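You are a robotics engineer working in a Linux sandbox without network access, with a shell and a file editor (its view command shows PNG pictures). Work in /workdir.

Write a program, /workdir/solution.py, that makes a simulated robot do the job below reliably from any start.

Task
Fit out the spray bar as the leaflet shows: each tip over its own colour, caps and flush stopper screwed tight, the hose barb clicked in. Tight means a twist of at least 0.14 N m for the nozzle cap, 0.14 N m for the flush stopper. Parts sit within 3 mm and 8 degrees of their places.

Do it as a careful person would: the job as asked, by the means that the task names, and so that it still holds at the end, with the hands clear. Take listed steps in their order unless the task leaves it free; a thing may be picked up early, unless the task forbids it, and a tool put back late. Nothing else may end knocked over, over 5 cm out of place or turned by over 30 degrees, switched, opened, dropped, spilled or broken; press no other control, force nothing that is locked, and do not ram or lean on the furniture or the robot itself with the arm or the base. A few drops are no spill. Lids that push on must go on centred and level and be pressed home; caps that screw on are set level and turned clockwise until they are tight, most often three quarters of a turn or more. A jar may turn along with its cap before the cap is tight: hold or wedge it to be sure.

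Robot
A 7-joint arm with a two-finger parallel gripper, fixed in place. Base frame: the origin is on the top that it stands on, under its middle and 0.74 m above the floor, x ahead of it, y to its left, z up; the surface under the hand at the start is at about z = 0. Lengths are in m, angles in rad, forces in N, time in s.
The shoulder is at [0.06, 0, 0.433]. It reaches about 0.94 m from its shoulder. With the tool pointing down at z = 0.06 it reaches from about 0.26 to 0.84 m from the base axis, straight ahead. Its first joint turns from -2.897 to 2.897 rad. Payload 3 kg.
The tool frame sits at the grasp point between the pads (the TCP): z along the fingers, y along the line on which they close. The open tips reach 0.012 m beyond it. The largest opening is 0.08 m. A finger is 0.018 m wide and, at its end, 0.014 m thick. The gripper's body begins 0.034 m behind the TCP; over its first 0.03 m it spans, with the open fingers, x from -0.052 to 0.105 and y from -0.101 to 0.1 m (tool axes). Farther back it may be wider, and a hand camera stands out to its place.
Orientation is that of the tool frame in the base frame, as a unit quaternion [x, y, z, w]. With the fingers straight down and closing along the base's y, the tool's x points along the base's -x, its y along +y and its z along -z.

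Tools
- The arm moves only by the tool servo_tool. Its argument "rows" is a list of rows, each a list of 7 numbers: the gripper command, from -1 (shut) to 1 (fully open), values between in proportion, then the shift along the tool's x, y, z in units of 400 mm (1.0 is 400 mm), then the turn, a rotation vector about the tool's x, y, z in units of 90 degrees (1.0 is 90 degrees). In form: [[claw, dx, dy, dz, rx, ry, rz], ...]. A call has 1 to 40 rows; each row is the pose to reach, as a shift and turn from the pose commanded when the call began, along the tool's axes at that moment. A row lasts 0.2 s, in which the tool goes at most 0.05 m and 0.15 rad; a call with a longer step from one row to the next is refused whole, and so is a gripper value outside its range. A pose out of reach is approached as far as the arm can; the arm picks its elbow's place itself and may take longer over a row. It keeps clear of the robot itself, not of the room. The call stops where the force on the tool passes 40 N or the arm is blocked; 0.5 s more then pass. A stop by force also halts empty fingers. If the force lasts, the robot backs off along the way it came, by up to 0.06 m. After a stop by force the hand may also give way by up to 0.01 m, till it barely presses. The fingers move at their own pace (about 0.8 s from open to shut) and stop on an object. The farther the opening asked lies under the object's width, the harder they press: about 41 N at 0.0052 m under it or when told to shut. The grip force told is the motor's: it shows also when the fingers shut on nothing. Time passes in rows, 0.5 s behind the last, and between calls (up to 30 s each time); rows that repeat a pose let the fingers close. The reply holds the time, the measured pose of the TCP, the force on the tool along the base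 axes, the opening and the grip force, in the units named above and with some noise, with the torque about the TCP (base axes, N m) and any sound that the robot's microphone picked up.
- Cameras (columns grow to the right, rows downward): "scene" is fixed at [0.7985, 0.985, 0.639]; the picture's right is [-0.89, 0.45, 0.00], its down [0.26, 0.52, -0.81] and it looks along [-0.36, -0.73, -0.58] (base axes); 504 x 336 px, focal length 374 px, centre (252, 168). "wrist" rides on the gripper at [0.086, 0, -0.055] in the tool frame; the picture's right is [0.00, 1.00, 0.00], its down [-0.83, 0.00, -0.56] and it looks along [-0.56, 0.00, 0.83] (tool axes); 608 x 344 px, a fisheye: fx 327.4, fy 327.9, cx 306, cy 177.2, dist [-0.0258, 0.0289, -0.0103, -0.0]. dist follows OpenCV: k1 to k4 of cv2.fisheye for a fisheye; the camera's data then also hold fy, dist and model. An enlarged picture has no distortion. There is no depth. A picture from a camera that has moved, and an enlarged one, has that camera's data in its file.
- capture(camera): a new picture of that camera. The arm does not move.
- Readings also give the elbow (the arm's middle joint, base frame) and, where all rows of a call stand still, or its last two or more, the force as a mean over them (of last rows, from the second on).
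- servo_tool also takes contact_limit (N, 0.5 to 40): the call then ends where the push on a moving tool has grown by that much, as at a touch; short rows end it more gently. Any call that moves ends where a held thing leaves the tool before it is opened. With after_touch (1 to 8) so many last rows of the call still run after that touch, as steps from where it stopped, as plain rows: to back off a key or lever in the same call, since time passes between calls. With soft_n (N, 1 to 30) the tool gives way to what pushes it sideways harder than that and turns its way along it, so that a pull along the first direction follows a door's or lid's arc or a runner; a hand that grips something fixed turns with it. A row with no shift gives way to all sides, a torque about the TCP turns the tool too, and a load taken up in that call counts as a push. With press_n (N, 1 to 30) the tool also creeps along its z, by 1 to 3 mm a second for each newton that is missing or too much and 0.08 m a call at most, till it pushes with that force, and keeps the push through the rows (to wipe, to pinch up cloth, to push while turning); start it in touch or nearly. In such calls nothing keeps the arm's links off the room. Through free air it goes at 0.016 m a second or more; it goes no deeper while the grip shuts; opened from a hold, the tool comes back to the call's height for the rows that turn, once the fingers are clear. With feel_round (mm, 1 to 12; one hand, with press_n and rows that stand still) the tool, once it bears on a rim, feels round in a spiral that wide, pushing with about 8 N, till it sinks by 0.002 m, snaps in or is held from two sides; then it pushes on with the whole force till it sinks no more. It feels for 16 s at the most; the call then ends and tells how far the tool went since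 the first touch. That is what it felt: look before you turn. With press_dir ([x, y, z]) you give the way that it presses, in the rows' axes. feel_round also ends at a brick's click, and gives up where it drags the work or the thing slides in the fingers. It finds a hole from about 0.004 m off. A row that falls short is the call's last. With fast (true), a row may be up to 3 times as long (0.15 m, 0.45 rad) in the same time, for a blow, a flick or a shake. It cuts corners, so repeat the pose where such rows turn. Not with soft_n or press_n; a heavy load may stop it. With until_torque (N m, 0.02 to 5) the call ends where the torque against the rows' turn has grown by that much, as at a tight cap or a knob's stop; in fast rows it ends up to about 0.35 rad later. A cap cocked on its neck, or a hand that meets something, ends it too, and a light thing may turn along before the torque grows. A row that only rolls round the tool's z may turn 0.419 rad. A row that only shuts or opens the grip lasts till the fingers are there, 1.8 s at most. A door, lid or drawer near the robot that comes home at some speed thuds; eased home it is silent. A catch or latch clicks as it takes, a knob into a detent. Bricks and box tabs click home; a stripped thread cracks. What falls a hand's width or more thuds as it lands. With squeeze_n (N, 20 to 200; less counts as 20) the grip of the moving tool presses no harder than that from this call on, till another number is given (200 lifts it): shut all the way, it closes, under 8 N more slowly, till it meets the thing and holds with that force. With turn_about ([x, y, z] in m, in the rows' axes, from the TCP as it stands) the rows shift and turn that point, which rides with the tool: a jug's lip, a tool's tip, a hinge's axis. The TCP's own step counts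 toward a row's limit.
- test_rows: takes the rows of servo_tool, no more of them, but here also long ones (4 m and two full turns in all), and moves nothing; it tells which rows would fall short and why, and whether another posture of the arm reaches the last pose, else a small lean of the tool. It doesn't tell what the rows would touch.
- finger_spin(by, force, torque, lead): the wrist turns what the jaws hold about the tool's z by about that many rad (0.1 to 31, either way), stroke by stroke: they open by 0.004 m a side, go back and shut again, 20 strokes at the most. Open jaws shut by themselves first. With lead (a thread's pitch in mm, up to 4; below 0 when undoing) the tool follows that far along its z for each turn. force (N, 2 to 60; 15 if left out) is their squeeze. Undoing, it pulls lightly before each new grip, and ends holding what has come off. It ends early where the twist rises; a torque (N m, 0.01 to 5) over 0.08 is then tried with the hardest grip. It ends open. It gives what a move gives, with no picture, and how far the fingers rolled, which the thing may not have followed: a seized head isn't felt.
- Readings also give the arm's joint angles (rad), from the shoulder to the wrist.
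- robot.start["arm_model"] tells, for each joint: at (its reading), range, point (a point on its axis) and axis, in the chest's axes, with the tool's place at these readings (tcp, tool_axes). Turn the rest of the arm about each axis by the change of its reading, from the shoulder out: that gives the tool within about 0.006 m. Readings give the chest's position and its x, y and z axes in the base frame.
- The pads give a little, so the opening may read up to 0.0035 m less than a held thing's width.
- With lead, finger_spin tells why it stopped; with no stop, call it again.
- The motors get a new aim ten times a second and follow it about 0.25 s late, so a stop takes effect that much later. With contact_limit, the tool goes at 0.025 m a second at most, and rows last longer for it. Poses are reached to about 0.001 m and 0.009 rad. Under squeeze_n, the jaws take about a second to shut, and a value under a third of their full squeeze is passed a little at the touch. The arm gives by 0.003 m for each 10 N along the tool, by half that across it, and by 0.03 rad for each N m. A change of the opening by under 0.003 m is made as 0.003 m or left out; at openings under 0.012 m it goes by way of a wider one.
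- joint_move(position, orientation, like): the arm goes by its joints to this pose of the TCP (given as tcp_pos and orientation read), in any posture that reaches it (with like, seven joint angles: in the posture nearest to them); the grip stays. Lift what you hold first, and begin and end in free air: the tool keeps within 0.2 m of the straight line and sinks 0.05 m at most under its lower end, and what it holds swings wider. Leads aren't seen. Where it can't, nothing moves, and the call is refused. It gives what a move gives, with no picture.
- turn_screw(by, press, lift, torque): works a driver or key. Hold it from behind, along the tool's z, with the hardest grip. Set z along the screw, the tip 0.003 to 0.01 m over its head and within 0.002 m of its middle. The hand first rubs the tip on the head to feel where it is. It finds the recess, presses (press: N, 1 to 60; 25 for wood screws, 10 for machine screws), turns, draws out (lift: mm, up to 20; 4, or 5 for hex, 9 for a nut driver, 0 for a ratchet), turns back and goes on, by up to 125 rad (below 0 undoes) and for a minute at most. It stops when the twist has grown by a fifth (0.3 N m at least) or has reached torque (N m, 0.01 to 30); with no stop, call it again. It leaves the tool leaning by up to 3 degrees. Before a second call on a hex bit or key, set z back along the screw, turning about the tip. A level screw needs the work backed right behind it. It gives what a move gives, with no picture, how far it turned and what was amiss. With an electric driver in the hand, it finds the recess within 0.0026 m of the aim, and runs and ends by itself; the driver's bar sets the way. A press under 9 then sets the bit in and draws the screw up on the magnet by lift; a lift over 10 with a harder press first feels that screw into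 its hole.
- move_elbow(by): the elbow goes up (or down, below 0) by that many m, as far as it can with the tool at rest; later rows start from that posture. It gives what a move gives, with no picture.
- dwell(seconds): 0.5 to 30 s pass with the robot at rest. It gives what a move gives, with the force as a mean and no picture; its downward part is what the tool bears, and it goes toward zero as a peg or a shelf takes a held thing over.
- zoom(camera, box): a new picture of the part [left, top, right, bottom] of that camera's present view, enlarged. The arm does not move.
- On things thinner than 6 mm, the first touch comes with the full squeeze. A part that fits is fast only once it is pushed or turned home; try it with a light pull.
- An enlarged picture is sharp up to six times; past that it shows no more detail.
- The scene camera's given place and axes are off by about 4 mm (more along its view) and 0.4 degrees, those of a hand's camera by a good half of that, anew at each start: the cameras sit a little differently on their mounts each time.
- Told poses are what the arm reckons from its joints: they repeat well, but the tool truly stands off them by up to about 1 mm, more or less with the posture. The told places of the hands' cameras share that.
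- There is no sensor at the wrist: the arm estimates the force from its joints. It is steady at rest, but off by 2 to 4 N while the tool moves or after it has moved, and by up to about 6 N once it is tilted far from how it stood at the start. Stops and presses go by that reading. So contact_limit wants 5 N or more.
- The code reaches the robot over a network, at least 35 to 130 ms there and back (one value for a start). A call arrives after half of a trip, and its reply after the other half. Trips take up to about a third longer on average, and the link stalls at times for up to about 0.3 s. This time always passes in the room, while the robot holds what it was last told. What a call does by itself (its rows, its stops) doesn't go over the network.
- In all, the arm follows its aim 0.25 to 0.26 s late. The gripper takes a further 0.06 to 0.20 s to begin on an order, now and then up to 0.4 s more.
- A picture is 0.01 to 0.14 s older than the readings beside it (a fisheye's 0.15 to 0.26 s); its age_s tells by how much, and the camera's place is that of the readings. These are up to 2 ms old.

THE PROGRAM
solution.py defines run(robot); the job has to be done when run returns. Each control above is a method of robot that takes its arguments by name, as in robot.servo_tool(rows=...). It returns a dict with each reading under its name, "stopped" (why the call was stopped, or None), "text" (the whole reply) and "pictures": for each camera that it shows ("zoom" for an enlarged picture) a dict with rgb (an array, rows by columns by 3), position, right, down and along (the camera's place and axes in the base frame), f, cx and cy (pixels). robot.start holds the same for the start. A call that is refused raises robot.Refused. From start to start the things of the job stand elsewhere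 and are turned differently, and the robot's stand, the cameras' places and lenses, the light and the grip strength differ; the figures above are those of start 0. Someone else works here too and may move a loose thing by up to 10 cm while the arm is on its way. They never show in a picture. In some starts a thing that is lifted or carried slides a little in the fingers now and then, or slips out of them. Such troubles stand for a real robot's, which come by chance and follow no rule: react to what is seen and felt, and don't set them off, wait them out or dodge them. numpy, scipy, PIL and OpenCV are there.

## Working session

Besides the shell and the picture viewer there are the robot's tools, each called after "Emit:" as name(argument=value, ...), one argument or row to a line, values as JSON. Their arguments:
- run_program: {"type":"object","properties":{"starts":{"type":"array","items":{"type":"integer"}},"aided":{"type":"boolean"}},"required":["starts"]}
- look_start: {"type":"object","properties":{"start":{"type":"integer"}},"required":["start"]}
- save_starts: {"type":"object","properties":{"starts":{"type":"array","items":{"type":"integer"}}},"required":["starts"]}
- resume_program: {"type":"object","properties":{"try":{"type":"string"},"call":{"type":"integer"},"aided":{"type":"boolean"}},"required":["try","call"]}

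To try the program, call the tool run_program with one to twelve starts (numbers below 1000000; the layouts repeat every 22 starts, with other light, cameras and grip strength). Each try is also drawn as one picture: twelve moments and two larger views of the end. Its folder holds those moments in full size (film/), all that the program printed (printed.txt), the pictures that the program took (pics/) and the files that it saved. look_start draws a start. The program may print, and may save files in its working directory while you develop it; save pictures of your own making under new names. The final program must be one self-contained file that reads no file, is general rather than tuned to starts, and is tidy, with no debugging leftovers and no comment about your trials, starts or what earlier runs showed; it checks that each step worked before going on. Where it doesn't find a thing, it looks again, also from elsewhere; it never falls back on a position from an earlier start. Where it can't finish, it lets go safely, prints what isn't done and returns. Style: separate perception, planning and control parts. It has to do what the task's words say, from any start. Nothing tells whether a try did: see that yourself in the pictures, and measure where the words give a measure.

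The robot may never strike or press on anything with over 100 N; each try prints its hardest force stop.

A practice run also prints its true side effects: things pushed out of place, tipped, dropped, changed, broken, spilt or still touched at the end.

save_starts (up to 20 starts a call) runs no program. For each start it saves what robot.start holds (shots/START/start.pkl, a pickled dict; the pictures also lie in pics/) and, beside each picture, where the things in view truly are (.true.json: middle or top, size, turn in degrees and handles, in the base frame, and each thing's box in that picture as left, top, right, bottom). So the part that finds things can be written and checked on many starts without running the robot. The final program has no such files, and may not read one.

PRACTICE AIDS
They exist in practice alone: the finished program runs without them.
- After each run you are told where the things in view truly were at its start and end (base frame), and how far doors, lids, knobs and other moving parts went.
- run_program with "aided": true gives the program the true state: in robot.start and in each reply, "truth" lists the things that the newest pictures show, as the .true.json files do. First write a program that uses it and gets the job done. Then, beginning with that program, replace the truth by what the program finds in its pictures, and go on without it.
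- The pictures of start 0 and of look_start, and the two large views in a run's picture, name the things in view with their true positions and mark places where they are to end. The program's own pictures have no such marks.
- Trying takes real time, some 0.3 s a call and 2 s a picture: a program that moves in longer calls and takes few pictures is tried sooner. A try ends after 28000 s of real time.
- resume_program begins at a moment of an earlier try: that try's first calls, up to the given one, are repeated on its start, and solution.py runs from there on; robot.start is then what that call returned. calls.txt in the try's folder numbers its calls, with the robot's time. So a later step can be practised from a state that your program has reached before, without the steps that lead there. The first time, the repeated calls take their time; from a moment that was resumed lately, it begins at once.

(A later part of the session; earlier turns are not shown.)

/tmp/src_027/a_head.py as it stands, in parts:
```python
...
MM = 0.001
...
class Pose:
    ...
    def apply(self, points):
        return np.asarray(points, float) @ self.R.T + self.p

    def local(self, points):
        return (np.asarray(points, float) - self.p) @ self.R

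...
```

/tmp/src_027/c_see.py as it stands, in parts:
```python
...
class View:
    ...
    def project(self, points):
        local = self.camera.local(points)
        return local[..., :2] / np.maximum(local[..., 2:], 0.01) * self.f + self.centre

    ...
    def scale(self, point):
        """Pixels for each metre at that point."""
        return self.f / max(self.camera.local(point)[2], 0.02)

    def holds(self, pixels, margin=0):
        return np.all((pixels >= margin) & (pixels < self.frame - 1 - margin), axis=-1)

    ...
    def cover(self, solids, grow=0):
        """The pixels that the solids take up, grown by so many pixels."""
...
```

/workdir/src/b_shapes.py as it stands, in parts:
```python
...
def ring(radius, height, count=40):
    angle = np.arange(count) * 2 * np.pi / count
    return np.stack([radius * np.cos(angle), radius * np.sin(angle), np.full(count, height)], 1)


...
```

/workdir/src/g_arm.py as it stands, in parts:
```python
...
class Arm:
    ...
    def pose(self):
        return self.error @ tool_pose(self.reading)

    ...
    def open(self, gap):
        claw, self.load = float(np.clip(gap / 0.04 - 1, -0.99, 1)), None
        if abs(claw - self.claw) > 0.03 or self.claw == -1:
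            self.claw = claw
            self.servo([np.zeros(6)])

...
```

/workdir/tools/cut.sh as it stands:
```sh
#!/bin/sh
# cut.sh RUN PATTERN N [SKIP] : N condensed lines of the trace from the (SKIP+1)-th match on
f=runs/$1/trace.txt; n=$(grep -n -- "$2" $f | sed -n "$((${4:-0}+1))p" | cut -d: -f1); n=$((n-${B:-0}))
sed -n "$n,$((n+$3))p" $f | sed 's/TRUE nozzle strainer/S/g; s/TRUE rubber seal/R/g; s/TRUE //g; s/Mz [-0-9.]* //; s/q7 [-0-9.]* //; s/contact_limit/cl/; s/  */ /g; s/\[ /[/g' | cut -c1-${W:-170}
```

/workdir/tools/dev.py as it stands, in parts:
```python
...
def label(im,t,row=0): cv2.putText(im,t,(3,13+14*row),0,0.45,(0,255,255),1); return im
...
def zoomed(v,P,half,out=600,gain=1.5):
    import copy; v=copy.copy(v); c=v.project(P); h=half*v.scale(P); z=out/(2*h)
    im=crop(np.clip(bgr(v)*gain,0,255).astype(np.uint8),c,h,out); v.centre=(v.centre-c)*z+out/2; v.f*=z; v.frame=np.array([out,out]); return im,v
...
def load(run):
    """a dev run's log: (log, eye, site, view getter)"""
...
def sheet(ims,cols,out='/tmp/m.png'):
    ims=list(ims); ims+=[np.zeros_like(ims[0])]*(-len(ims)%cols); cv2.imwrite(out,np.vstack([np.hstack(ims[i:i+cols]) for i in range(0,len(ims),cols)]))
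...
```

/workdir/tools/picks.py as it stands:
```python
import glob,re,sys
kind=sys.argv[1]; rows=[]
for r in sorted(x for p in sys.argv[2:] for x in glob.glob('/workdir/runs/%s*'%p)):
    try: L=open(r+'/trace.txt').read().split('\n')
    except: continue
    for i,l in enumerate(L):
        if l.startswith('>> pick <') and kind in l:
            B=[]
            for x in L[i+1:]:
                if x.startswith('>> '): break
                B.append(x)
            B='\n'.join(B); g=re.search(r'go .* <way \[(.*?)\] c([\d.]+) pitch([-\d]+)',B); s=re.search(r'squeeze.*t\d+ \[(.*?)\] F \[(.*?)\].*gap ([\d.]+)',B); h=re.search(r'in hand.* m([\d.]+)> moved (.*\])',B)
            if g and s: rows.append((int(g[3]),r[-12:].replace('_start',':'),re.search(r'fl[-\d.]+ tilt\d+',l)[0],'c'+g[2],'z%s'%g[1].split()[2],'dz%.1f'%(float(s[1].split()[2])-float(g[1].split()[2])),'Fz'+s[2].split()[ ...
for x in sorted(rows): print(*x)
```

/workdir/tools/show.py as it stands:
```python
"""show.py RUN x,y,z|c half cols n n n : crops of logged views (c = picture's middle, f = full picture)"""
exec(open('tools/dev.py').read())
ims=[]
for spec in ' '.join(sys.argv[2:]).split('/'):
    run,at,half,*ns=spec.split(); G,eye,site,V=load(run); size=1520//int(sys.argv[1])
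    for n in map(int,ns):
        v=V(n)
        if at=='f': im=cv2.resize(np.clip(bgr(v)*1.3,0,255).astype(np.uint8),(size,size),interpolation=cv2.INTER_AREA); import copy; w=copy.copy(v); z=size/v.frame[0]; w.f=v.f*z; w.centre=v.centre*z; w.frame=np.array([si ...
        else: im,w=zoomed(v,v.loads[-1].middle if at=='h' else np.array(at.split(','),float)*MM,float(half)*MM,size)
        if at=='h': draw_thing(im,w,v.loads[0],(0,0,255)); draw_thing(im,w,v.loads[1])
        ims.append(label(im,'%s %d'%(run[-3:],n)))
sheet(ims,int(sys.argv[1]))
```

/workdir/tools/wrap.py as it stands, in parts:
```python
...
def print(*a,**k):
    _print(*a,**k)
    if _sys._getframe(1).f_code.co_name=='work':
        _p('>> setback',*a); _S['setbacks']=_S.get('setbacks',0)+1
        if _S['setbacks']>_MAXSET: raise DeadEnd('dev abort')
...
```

Emit:
resume_program(
  try="039_start136",
  call=355,
  aided=true,
)

```text
start 136: the program ran to its end; ended at 685 s after 10 calls; force stops 0; side effects: sb seal1 is still touched; picture: runs/040_start136/film.png
truly, at the start (base frame, m): nozzle strainer middle [0.637, 0.569, 0.017], turned -58.0 degrees; rubber seal middle [0.718, 0.442, 0.017], turned -135.0 degrees; green nozzle tip middle [0.4, -0.096, 0.008], turned -55.0 degrees; nozzle strainer middle [0.513, 0.325, 0.017], turned 29.0 degrees; rubber seal middle [0.682, 0.406, 0.017], turned -135.0 degrees; purple nozzle tip middle [0.211, -0.199, 0.008], turned -101.0 degrees; nozzle strainer middle [0.432, 0.264, 0.017], turned 174.0 degrees; yellow nozzle tip middle [0.526, -0.024, 0.008], turned -100.0 degrees; nozzle cap middle [0.261, 0.204, 0.01], turned 90.0 degrees; nozzle cap middle [0.38, 0.024, 0.01], turned 38.0 degrees; nozzle cap middle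 [0.448, -0.013, 0.01], turned 48.0 degrees; hose barb middle [0.86, 0.233, 0.009], turned 116.0 degrees; flush stopper middle [0.614, 0.153, 0.008], turned -70.0 degrees
truly, at the end (base frame, m): nozzle strainer middle [0.534, 0.229, 0.071], turned -72.0 degrees; rubber seal middle [0.662, 0.179, 0.026], turned 174.0 degrees; nozzle cap middle [0.261, 0.204, 0.01], turned 90.0 degrees; nozzle cap middle [0.38, 0.024, 0.01], turned 38.0 degrees; nozzle cap middle [0.448, -0.013, 0.01], turned 48.0 degrees; hose barb middle [0.86, 0.233, 0.009], turned 116.0 degrees; flush stopper middle [0.614, 0.153, 0.008], turned -70.0 degrees; leaflet middle [0.733, -0.062, 0.133], turned -136.0 degrees
start [0.6607 0.1799 0.0124] [-0.3, -2.7, 2.7] 0.0286 0.4 [([0.406, 0.102, 0.081], 0), ([0.662, 0.179, 0.002], 180)]
17 [0.6608 0.1798 0.0124] [-0.1, -2.7, 1.8] 0.0187 0.1 [([0.406, 0.102, 0.081], 0), ([0.662, 0.179, 0.002], 180)]
13 [0.6608 0.1798 0.0124] [-0.1, -2.7, 2.2] 0.0132 2.0 [([0.406, 0.102, 0.081], 0), ([0.662, 0.179, 0.002], 180)]
shut [0.6608 0.1798 0.0127] [-0.3, -2.5, 1.6] 0.0082 20.0 [([0.406, 0.102, 0.081], 0), ([0.662, 0.179, 0.002], 178)]
lift [0.6607 0.1789 0.0366] [-0.2, -2.5, -1.6] 0.0082 19.5 [([0.406, 0.102, 0.081], 0), ([0.662, 0.179, 0.026], 178)]
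```

```bash
cd /workdir && python3 -c "
import cv2,numpy as np
ims=[cv2.imread('runs/040_start136/z%d.png'%k) for k in (1,2,3,4)]
cv2.imwrite('/tmp/m.png',np.hstack([cv2.resize(np.clip(i*1.4,0,255).astype(np.uint8),(380,380)) for i in ims]))"
```

```text
(no output)
```

View /tmp/m.png

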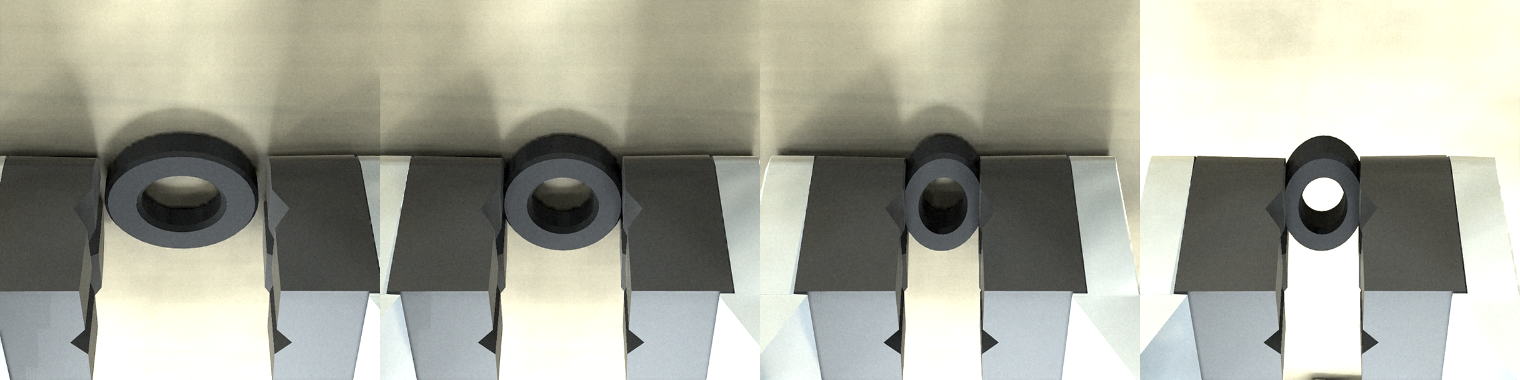

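```bash
cd /workdir && export PYTHONPATH=$PYTHONPATH:. && cat > /tmp/t.py <<'E'
exec(open('tools/dev.py').read())
G,eye,site,V=load('039_start136'); ims=[]
for n in (60,61):
    v=V(n); im,w=zoomed(v,v.loads[-1].middle,0.013,700); print(v.gap)
    if n==61:
        t=v.loads[-1]
        for r in (8.5,4.5):
            for p in w.project(t.pose.apply(ring(r*MM,2.9*MM,60))): cv2.circle(im,tuple(np.round(p).astype(int)),2,(0,255,0),-1)
    ims.append(im)
sheet(ims,2)
E
python3 /tmp/t.py; python3 tools/picks.py seal 025 027 034 039 | grep "fl1[3-6]" | awk '{print $1,$9}' | sort | uniq -c | sort -k2,2n | awk '{printf "%s:%s×%s  ",$2,$3,$1}'
```

```text
0.0149
0.0149
-36:gap15.3×1  -36:gap15.2×2  -36:gap15.1×3  -36:gap15.4×3  -24:gap15.8×1  -12:gap15.2×1  -12:gap15.4×1  -12:gap15.6×1  0:gap15.5×1  0:gap16.2×1  0:gap15.0×2  0:gap15.2×2  0:gap15.7×3  0:gap16.0×4  0:gap15.6×5  0:gap15.9×5  0:gap16.1×6  0:gap15.4×9  0:gap15.1×10  0:gap15.8×12  12:gap14.9×1  12:gap15.1×1  12:gap15.2×1  12:gap15.5×1  12:gap15.6×1  12:gap16.1×1  12:gap15.4×2  12:gap15.8×2  12:gap15.9×2  12:gap16.2×2  12:gap16.0×3  24:gap15.2×1  24:gap15.4×1  24:gap15.5×1  24:gap15.9×1  24:gap16.1×2  
```

View /tmp/m.png

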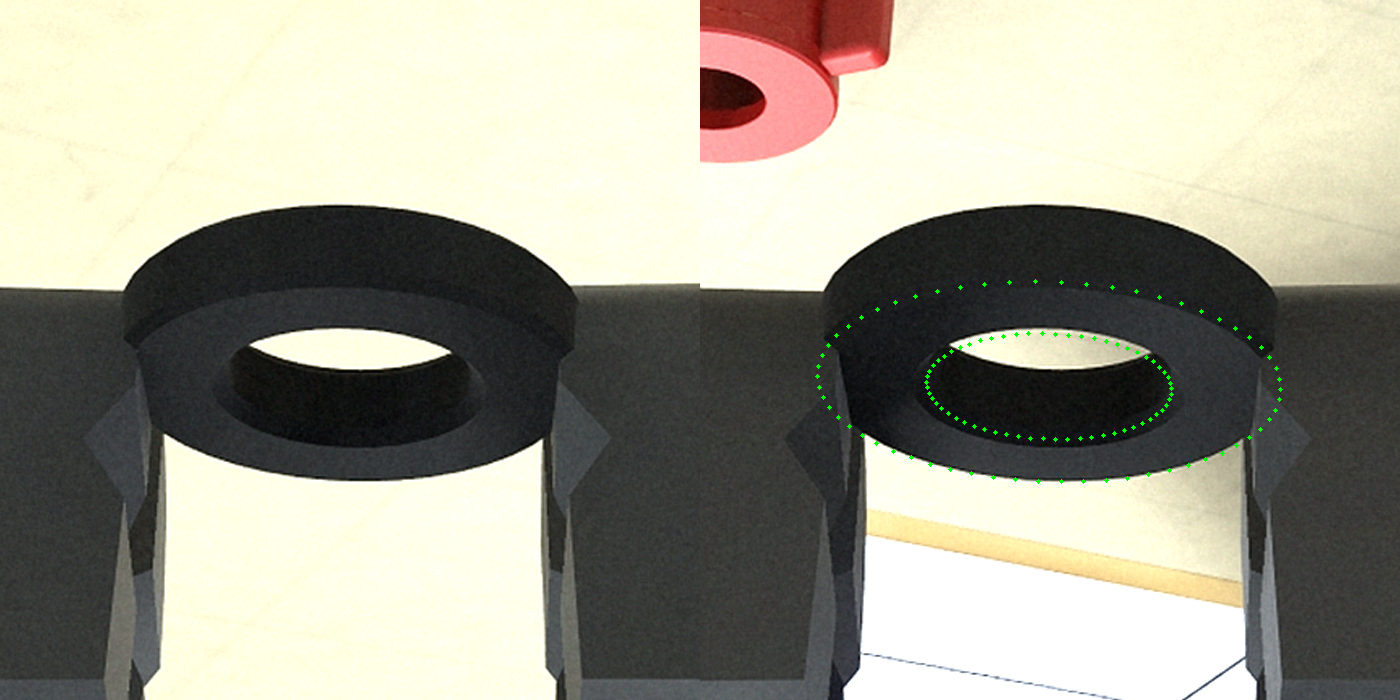

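```bash
cd /workdir && export PYTHONPATH=$PYTHONPATH:. && cat > tools/where.py <<'E'
"""where.py RUN NAME : true places of the parts of that name, as they change over the views"""
exec(open('tools/dev.py').read())
for run,name in zip(sys.argv[1::2],sys.argv[2::2]):
    G,eye,site,V=load(run); seen={}
    for n,l in enumerate(G['views']):
        for t in l['truth'] or []:
            if name in t['name']:
                k=next((k for k in seen if np.linalg.norm(np.subtract(k[:3],t['centre']))<0.004),(*t['centre'],t['tilt'])); seen.setdefault(k,[]).append(n)
    print(run,len(G['views']),'views')
    for k,ns in seen.items():
        b=np.round(site.bar.pose.local(k[:3])*1000)
        if not(abs(b[1])<3 and b[2]>60 and k[3]<3) and not (k[3]%180==0 and ns[0]<12) and (len(ns)>1 or b[2]<30): print('  ',k,'bar',b,'views %d..%d (%d)'%(ns[0],ns[-1],len(ns)))
E
python3 tools/where.py 039_start132 seal 039_start133 seal 039_start134 seal 039_start138 seal 039_start142 seal 039_start137 strainer 039_start141 strainer 039_start173 strainer
```

```text
039_start132 196 views
   (0.968, 0.427, 0.008, 90) bar [ 487. -267.    8.] views 56..195 (140)
   (0.575, 0.449, 0.002, 0) bar [224.  26.   2.] views 73..108 (36)
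   (0.536, 0.477, 0.002, 1) bar [216.  74.   2.] views 109..109 (1)
   (0.506, 0.499, 0.002, 0) bar [210. 111.   2.] views 110..165 (56)
   (0.503, 0.499, 0.008, 90) bar [208. 113.   8.] views 166..195 (30)
039_start133 98 views
   (0.59, 0.293, 0.064, 0) bar [174.   5.  64.] views 68..97 (30)
039_start134 107 views
   (0.675, -0.172, 0.008, 90) bar [225.  42.   8.] views 59..98 (13)
   (0.562, -0.222, 0.051, 126) bar [112.  -8.  51.] views 76..98 (12)
039_start138 90 views
   (0.587, 0.429, 0.002, 0) bar [218.   5.   2.] views 55..63 (9)
   (0.577, 0.444, 0.008, 90) bar [221.  22.   8.] views 64..89 (26)
039_start142 188 views
   (0.7, 0.406, 0.007, 180) bar [282.   7.   7.] views 60..69 (10)
   (0.762, 0.433, 0.007, 180) bar [345. -18.   7.] views 70..83 (14)
   (0.771, 0.45, 0.007, 180) bar [363. -12.   7.] views 84..85 (2)
   (0.758, 0.446, 0.007, 180) bar [351.  -6.   7.] views 86..87 (2)
   (0.752, 0.441, 0.007, 180) bar [343.  -5.   7.] views 88..89 (2)
   (0.749, 0.452, 0.007, 180) bar [349.   5.   7.] views 90..137 (48)
   (0.741, 0.457, 0.007, 180) bar [347.  14.   7.] views 138..187 (50)
039_start137 130 views
   (0.435, 0.301, 0.008, 82) bar [21. 20.  8.] views 31..129 (99)
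039_start141 75 views
   (0.752, -0.244, 0.007, 82) bar [302. -79.   8.] views 0..23 (24)
   (0.667, -0.41, 0.01, 77) bar [ 217. -245.   11.] views 25..74 (50)
   (0.704, -0.328, 0.008, 82) bar [ 254. -163.    9.] views 36..47 (12)
   (0.632, -0.026, 0.008, 82) bar [182. 139.   9.] views 49..51 (3)
039_start173 242 views
   (0.691, 0.264, 0.008, 82) bar [ 275. -136.    8.] views 25..42 (18)
   (0.552, 0.29, 0.008, 82) bar [195. -20.   8.] views 37..64 (28)
   (0.404, 0.166, 0.121, 29) bar [  3.  -3. 121.] views 44..45 (2)
   (0.407, 0.165, 0.081, 90) bar [ 4. -6. 81.] views 46..241 (196)
   (0.437, 0.402, 0.008, 82) bar [193. 141.   8.] views 66..68 (3)
   (0.359, 0.327, 0.007, 82) bar [ 85. 143.   7.] views 83..237 (32)
   (0.359, 0.327, 0.068, 83) bar [ 85. 143.  68.] views 89..238 (6)
   (0.362, 0.325, 0.017, 0) bar [ 85. 139.  17.] views 123..146 (10)
   (0.337, 0.387, 0.008, 82) bar [112. 201.   8.] views 147..153 (7)
   (0.374, 0.253, 0.008, 82) bar [43. 80.  8.] views 212..218 (7)
   (0.398, 0.169, 0.117, 2) bar [  1.   3. 117.] views 227..229 (2)
```

```bash
cd /workdir && export PYTHONPATH=$PYTHONPATH:. && cat > tools/seen.py <<'E'
"""seen.py COLS RUN x,y,z half first last count / ... : the closest views of a place"""
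exec(open('tools/dev.py').read())
ims=[]
for spec in ' '.join(sys.argv[2:]).split('/'):
    run,at,half,a,b,c=spec.split(); G,eye,site,V=load(run); P=np.array(at.split(','),float)*MM; vs=[]
    for n in range(int(a),min(int(b)+1,len(G['views']))):
        v=V(n); px=v.project(P)
        if v.holds(px,20) and not v.cover(v.fingers)[int(px[1]),int(px[0])]: vs.append((-v.scale(P),n,v))
    for _,n,v in sorted(vs,key=lambda x:x[:2])[:int(c)]: ims.append(label(zoomed(v,P,float(half)*MM,1520//int(sys.argv[1]))[0],'%s %d'%(run[-3:],n)))
sheet(ims,int(sys.argv[1]))
E
python3 tools/seen.py 4 039_start137 435,301,8 45 31 45 2 / 039_start141 667,-410,10 50 25 74 2 / 039_start142 741,457,7 45 138 150 2 / 039_start173 407,165,81 30 46 52 2 / 039_start138 577,444,8 35 64 89 2 / 039_start133 590,293,64 35 68 97 1 / 039_start134 562,-222,51 35 76 98 1
```

```text
(no output)
```

View /tmp/m.png

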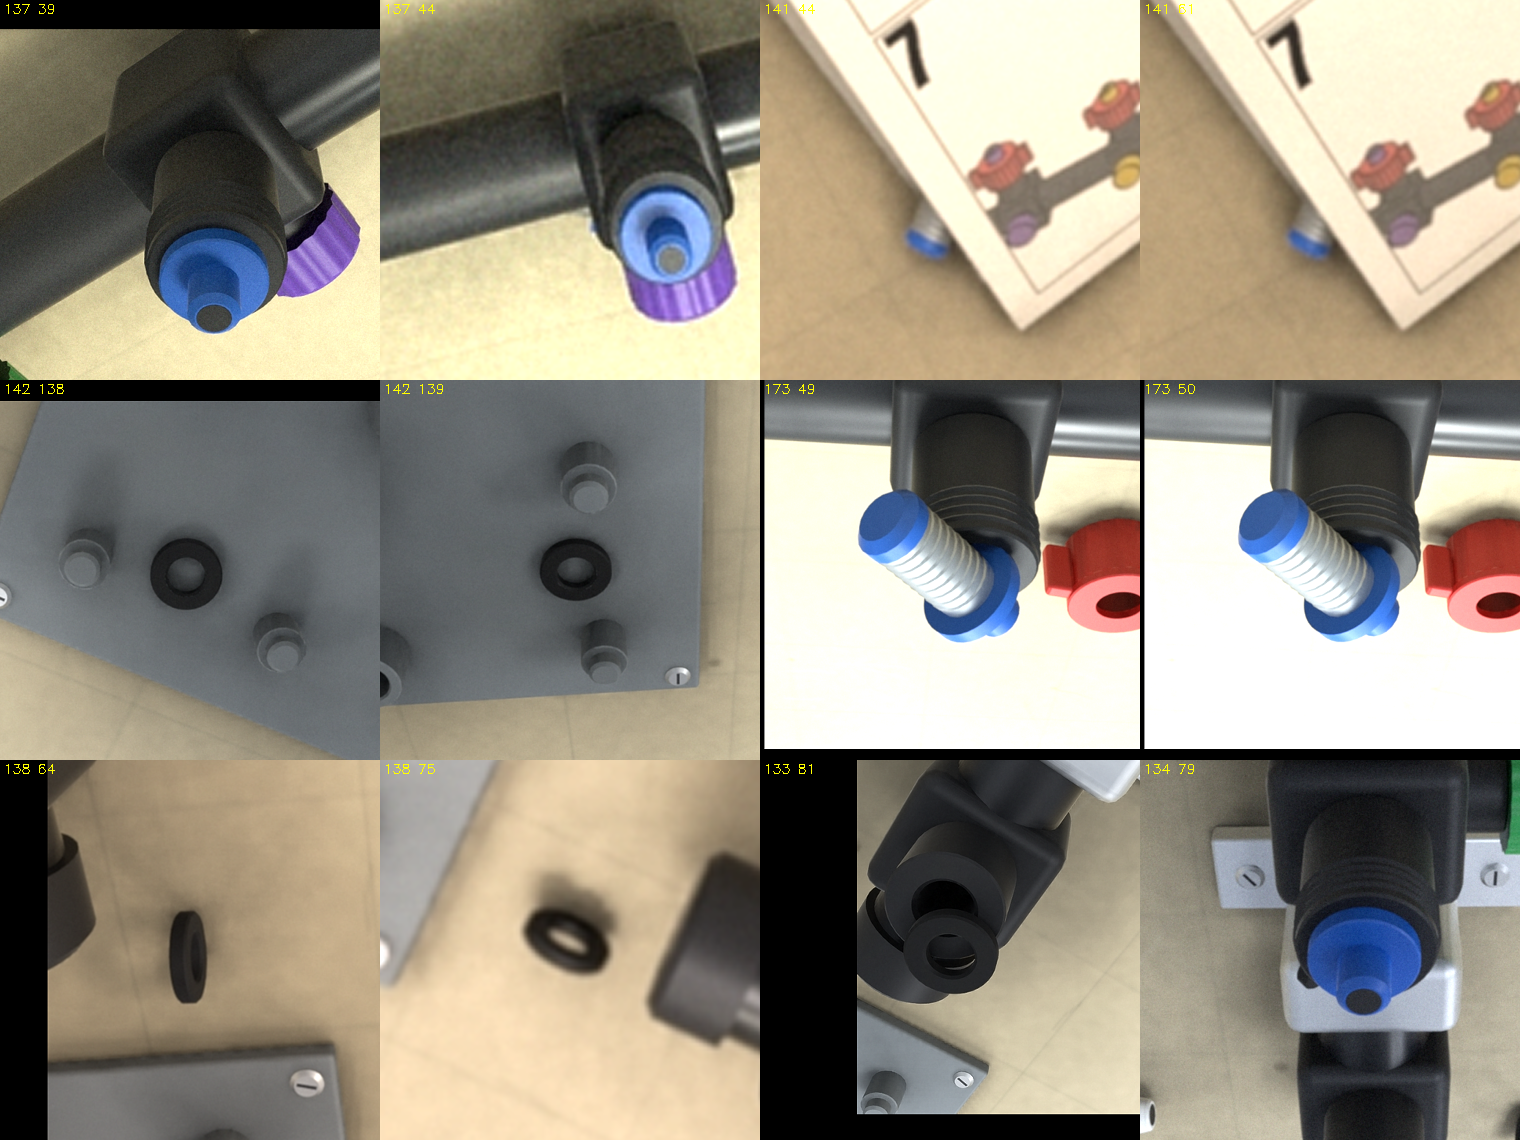

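```bash
cd /workdir && grep -n "^>> [a-zA-Z]\|examine <\|squeeze\|   go chain\|   go gen" runs/039_start142/trace.txt | grep -v "do strainer\|do seal\|check_se" | sed -n '/DROP seal/,$p' | head -42 | sed 's/  */ /g' | cut -c1-170
```

```text
453:>> DROP seal [717. 433. 99.] bar frame [313. 14. 99.]
456: #220 servo 1 {'squeeze_n': 200} t446 [717.5 432.9 99. ] F [1.4, 1.4, -0.1] Mz -0.04 gap 0.0 q7 0.901 (0.8s)
457:>> put [505.6 201.8 78.9] middle nozzle
461:>> setback seal, middle nozzle: no free way leads there
462:>> scan [0.7173 0.4334 0.0993]
510: examine <seal [700.9 406.4 11.6] fl10.1 tilt0 yaw1 m0.88> -> <seal [700.5 407.7 6.4] fl4.9 tilt0 yaw4 m0.81> (19.7s)
511:>> pick <seal [700.5 407.7 6.4] fl4.9 tilt0 yaw4 m0.81> chain
518: go chain -> <way [700.5 407.7 17.9] c5.0 pitch-0 yaw30 n2 gap29> (5.2s)
523: #247 servo 1 {'squeeze_n': 20} t494 [701.5 407.2 17.4] F [-1.6, -1.6, 9.2] Mz 0.05 gap 0.0 q7 0.044 (1.4s)
528:>> setback seal, middle nozzle: the fingers missed it
578: examine <seal [753.2 478. 13.5] fl12.1 tilt0 yaw2 m0.86> -> <seal [753.2 477.7 16.6] fl15.1 tilt0 yaw-0 m0.97> (25.6s)
579:>> pick <seal [753.2 477.7 16.6] fl15.1 tilt0 yaw-0 m0.97> chain
582: go chain -> <way [753. 477.6 28.8] c4.9 pitch-36 yaw-160 n2 gap29> (5.3s)
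587: #274 servo 1 {'squeeze_n': 20} t547 [752.7 477.3 28.2] F [-0.9, 2.3, -0.1] Mz -0.11 gap 15.1 q7 -2.4 (1.7s)
591:>> put [505.6 201.8 78.9] middle nozzle
597: go generator -> <way [505.5 202.1 95.6] c2.1 pitch-36 yaw140 n2 gap23> (12.4s)
620: examine <seal [762.7 434.9 6.5] fl5.1 tilt0 yaw1 m0.95> -> <seal [762. 433.6 6.4] fl5.0 tilt0 yaw-1 m0.97> (21.1s)
621:>> drag <seal [762. 433.6 6.4] fl5.0 tilt0 yaw-1 m0.97> generator
650: go generator -> <way [761.6 435.2 23.2] c6.6 pitch-30 yaw-150 n4 gap0> (160.9s)
671: examine <seal [769.8 462.6 6.4] fl5.0 tilt0 yaw-1 m1.00> -> <seal [771.1 450.1 6.4] fl4.9 tilt0 yaw-1 m0.96> (15.2s)
672:>> drag <seal [771.1 450.1 6.4] fl4.9 tilt0 yaw-1 m0.96> generator
677: go generator -> <way [769.3 457.5 23.2] c7.7 pitch-30 yaw-150 n4 gap0> (73.6s)
696: examine <seal [742.1 442.4 6.4] fl4.9 tilt0 yaw-1 m1.00> -> <seal [757.6 446.7 6.5] fl5.0 tilt0 yaw-0 m0.98> (11.9s)
697:>> drag <seal [757.6 446.7 6.5] fl5.0 tilt0 yaw-0 m0.98> generator
700: go generator -> <way [756.9 446.5 23.2] c7.3 pitch30 yaw75 n4 gap0> (80.6s)
719: examine <seal [736.4 425.5 6.5] fl5.0 tilt0 yaw-0 m1.00> -> <seal [751.7 441.8 6.4] fl5.0 tilt0 yaw-1 m0.97> (12.0s)
720:>> drag <seal [751.7 441.8 6.4] fl5.0 tilt0 yaw-1 m0.97> generator
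726: go generator -> <way [747.4 443.1 22.3] c6.4 pitch-15 yaw-135 n4 gap0> (64.6s)
736:>> setback seal, third nozzle: it can't be taken so that it fits
775: examine <seal [736.7 467.8 6.4] fl5.0 tilt0 yaw-1 m1.00> -> <seal [748.9 452.8 6.4] fl5.0 tilt0 yaw-0 m0.98> (15.2s)
776:>> drag <seal [748.9 452.8 6.4] fl5.0 tilt0 yaw-0 m0.98> generator
817:>> setback seal, third nozzle: no free way leads there
860: examine <seal [748.9 452.8 6.4] fl5.0 tilt0 yaw-0 m0.98> -> <seal [748.8 452.9 6.4] fl5.0 tilt0 yaw-2 m0.97> (16.1s)
861:>> drag <seal [748.8 452.9 6.4] fl5.0 tilt0 yaw-2 m0.97> generator
898:>> setback seal, third nozzle: no free way leads there
938: examine <seal [748.8 452.9 6.4] fl5.0 tilt0 yaw-2 m0.97> -> <seal [748.6 453. 6.4] fl5.0 tilt0 yaw-2 m0.97> (16.8s)
939:>> drag <seal [748.6 453. 6.4] fl5.0 tilt0 yaw-2 m0.97> generator
978:>> setback seal, third nozzle: no free way leads there
1018: examine <seal [748.6 453. 6.4] fl5.0 tilt0 yaw-2 m0.97> -> <seal [748.5 453.1 6.4] fl5.0 tilt0 yaw3 m0.89> (16.2s)
1019:>> drag <seal [748.5 453.1 6.4] fl5.0 tilt0 yaw3 m0.89> generator
1051:>> setback seal, third nozzle: no free way leads there
1094: examine <seal [748.5 453.1 6.4] fl5.0 tilt0 yaw3 m0.89> -> <seal [748.7 452.7 6.4] fl4.9 tilt0 yaw1 m0.91> (18.1s)
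```

```bash
cd /workdir && W=200 B=14 tools/cut.sh 039_start173 "setback strainer, middle nozzle: stopped" 75 | grep -v "steer dq\|#[0-9]* joint\|take_in"
```

```text
 #131 servo 21 {'cl': 7} t268 [749.2 481. 39.9] F [-0.1, -1.0, 0.4] gap 20.3 (3.5s)
 feel_along [[749.8 481.8 101.2] [749.8 481.8 41.2]] -> 0.0000 (3.5s)
 #132 servo 1 {'squeeze_n': 200} t269 [749.3 481.2 40. ] F [0.0, -0.8, 0.7] gap 6.6 (1.4s)
 #133 servo 5 t271 [749.3 481.9 100.4] F [0.9, 0.7, 0.1] gap 6.5 (2.5s)
 #134 view 36 S [0.748, 0.48, 0.077] tilt1 yaw-137.0 z[0.06, 0.093]
 in hand <strainer [748. 480.7 76.6] fl60.0 tilt1 yaw-1 m0.87> moved [-0.1 -0.2 -0.1] [0.8 0. -0.9] (0.1s)
>> put [399.8 166.2 53.5] middle nozzle
 #135 servo 19 t276 [572.8 266.5 379.3] F [0.6, 0.1, -0.1] gap 6.5 (5.7s)
 #136 servo 15 t277 [539.1 264.4 313. ] F [0.0, 0.4, 0.1] gap 0.0 ['heard: thud', 'stopped in row 4: the held thing left the tool; the commanded pose is now the measured one'] (1.9s)
 ! go Setback stopped on the way: stopped in row 4: the held thing left the tool; the commanded pose is now the measured one
 ! put Setback stopped on the way: stopped in row 4: the held thing left the tool; the commanded pose is now the measured one
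 ! do Setback stopped on the way: stopped in row 4: the held thing left the tool; the commanded pose is now the measured one
>> setback strainer, middle nozzle: stopped on the way: stopped in row 4: the held thing left the tool; the commanded pose is now the measured one
>> scan [0.5395 0.2647 0.3136]
 #137 servo 1 t279 [539.2 264.3 313. ] F [-0.2, 0.1, 0.5] gap 80.0 (1.7s)
 go [30] -> <way [532.4 304.1 266.6] c0.1 pitch-34 yaw100 n1 gap80> (3.5s)
 #139 view 37
>> do strainer first nozzle
 #142 servo 2 t290 [323.6 105.4 145.8] F [0.3, 0.5, 0.5] gap 80.0 (0.9s)
 go [30] -> <way [324.6 106.5 146.8] c0.4 pitch6 yaw-20 n1 gap80> (6.9s)
 #143 view 38 S [0.336, 0.103, 0.071] tilt0 yaw-44.0 z[0.054, 0.087]
>> check_seat <strainer [336.1 102.6 70.1] fl53.5 tilt0 yaw-27 m1.00>
 #144 view 39 S [0.336, 0.103, 0.071] tilt0 yaw-44.0 z[0.054, 0.087]
 fit [<view 39>] <strainer [335.6 102. 68.7] fl52.1 tilt1 yaw-26 m1.00> moved [-0.5 -0.7 -1.4]
 sits_right <view 39> <strainer [336.1 102.6 70.1] fl53.5 tilt0 yaw-27 m1.00> Site -> <strainer [336.1 102.6 70.1] fl53.5 tilt0 yaw-26 m1.00> (0.1s)
>> do strainer middle nozzle
 #145 servo 2 t292 [324.1 105.2 186.1] F [0.3, 0.6, -0.4] gap 80.0 (0.9s)
 #148 servo 4 t299 [695. 263.1 93.4] F [0.4, 0.4, 0.4] gap 80.0 (1.0s)
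 go [30] -> <way [695.1 263. 93.4] c0.3 pitch-9 yaw-20 n1 gap80> (5.6s)
 #149 view 40
 #150 servo 13 t303 [654.6 247. 378.6] F [0.8, 0.4, -0.1] gap 80.0 (2.6s)
 #152 servo 12 t308 [689.9 268.2 94.4] F [-0.4, 0.5, -0.1] gap 80.0 (2.0s)
 go [30] -> <way [689.8 268.3 94.5] c0.3 pitch-9 yaw120 n1 gap80> (6.3s)
 #153 view 41
 examine <strainer [691.5 264.5 7.1] fl-0.5 tilt82 yaw-121 m0.78> -> <strainer [692. 264.6 7.1] fl-0.5 tilt82 yaw-121 m0.80> (20.4s)
>> pick <strainer [692. 264.6 7.1] fl-0.5 tilt82 yaw-121 m0.80> chain
 #154 servo 1 t314 [688.7 267.7 93.2] F [1.1, -0.6, 0.0] gap 19.5 (3.2s)
 #155 servo 10 t316 [682. 248.5 76.6] F [0.4, 1.5, -0.3] gap 19.5 (2.0s)
 go chain -> <way [682.2 248.7 16.7] c8.0 pitch-18 yaw59 n2 gap20> (5.5s)
 #157 view 42 S [0.691, 0.264, 0.008] tilt82 yaw-43.0 z[-0.006, 0.022]
 fit [<view 42>] <strainer [691.4 265.1 7.2] fl-0.4 tilt82 yaw-122 m0.91> moved [-0.6 0.5 0. ]
 #158 servo 21 {'cl': 7} t322 [680.6 248.9 15.8] F [1.4, 0.2, 0.3] gap 19.5 (2.9s)
 feel_along [[681.7 249.1 76.8] [681.7 249.1 16.8]] -> 0.0000 (2.9s)
 #159 servo 1 {'squeeze_n': 200} t323 [680.6 249. 15.8] F [1.4, 0.1, 0.4] gap 6.5 (0.8s)
 #160 servo 6 t324 [681.4 248.5 76.2] F [0.5, 0.8, 0.2] gap 6.5 (1.7s)
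 #161 view 43
 in hand <strainer [692.1 265.7 60.7] fl47.3 tilt53 yaw-123 m0.76> moved [-3. 0. 6.1] [-0.2 29. 1.4] (0.7s)
>> put [399.8 166.2 53.5] middle nozzle
 #162 servo 14 t329 [400.3 165.7 181.1] F [0.9, 1.5, -0.3] gap 6.5 (4.5s)
 #163 servo 2 t330 [400.2 165.4 139.9] F [0.7, 0.3, 0.2] gap 6.5 (1.3s)
 go generator -> <way [400.8 165.5 95.5] c1.7 pitch-71 yaw0 n2 gap14> (6.2s)
 #165 view 44
 in hand <strainer [399.6 166.3 114.8] fl98.2 tilt0 yaw-90 m1.00> moved [0.1 -0.1 -0. ] [0. -0. 0.2] (0.1s)
 #166 servo 26 {'cl': 9} t334 [400.2 165. 111.5] F [0.7, 0.1, 1.3] gap 6.5 ['stopped in row 17: the force on the tool changed by as much as was asked; the commanded pose now lies on the r'] (4.7s)
 feel_along [[400.8 165.5 140.4] [400.8 165.5 94.9]] 0.0255 9 -> 0.0168 (4.7s)
 #167 servo 3 t336 [399.6 165.3 140.2] F [1.2, 0.6, 0.0] gap 6.5 (1.3s)
 #168 view 45
```

```bash
cd /workdir && export PYTHONPATH=$PYTHONPATH:. && python3 tools/show.py 3 039_start173 h 30 43 44 45
```

```text
(no output)
```

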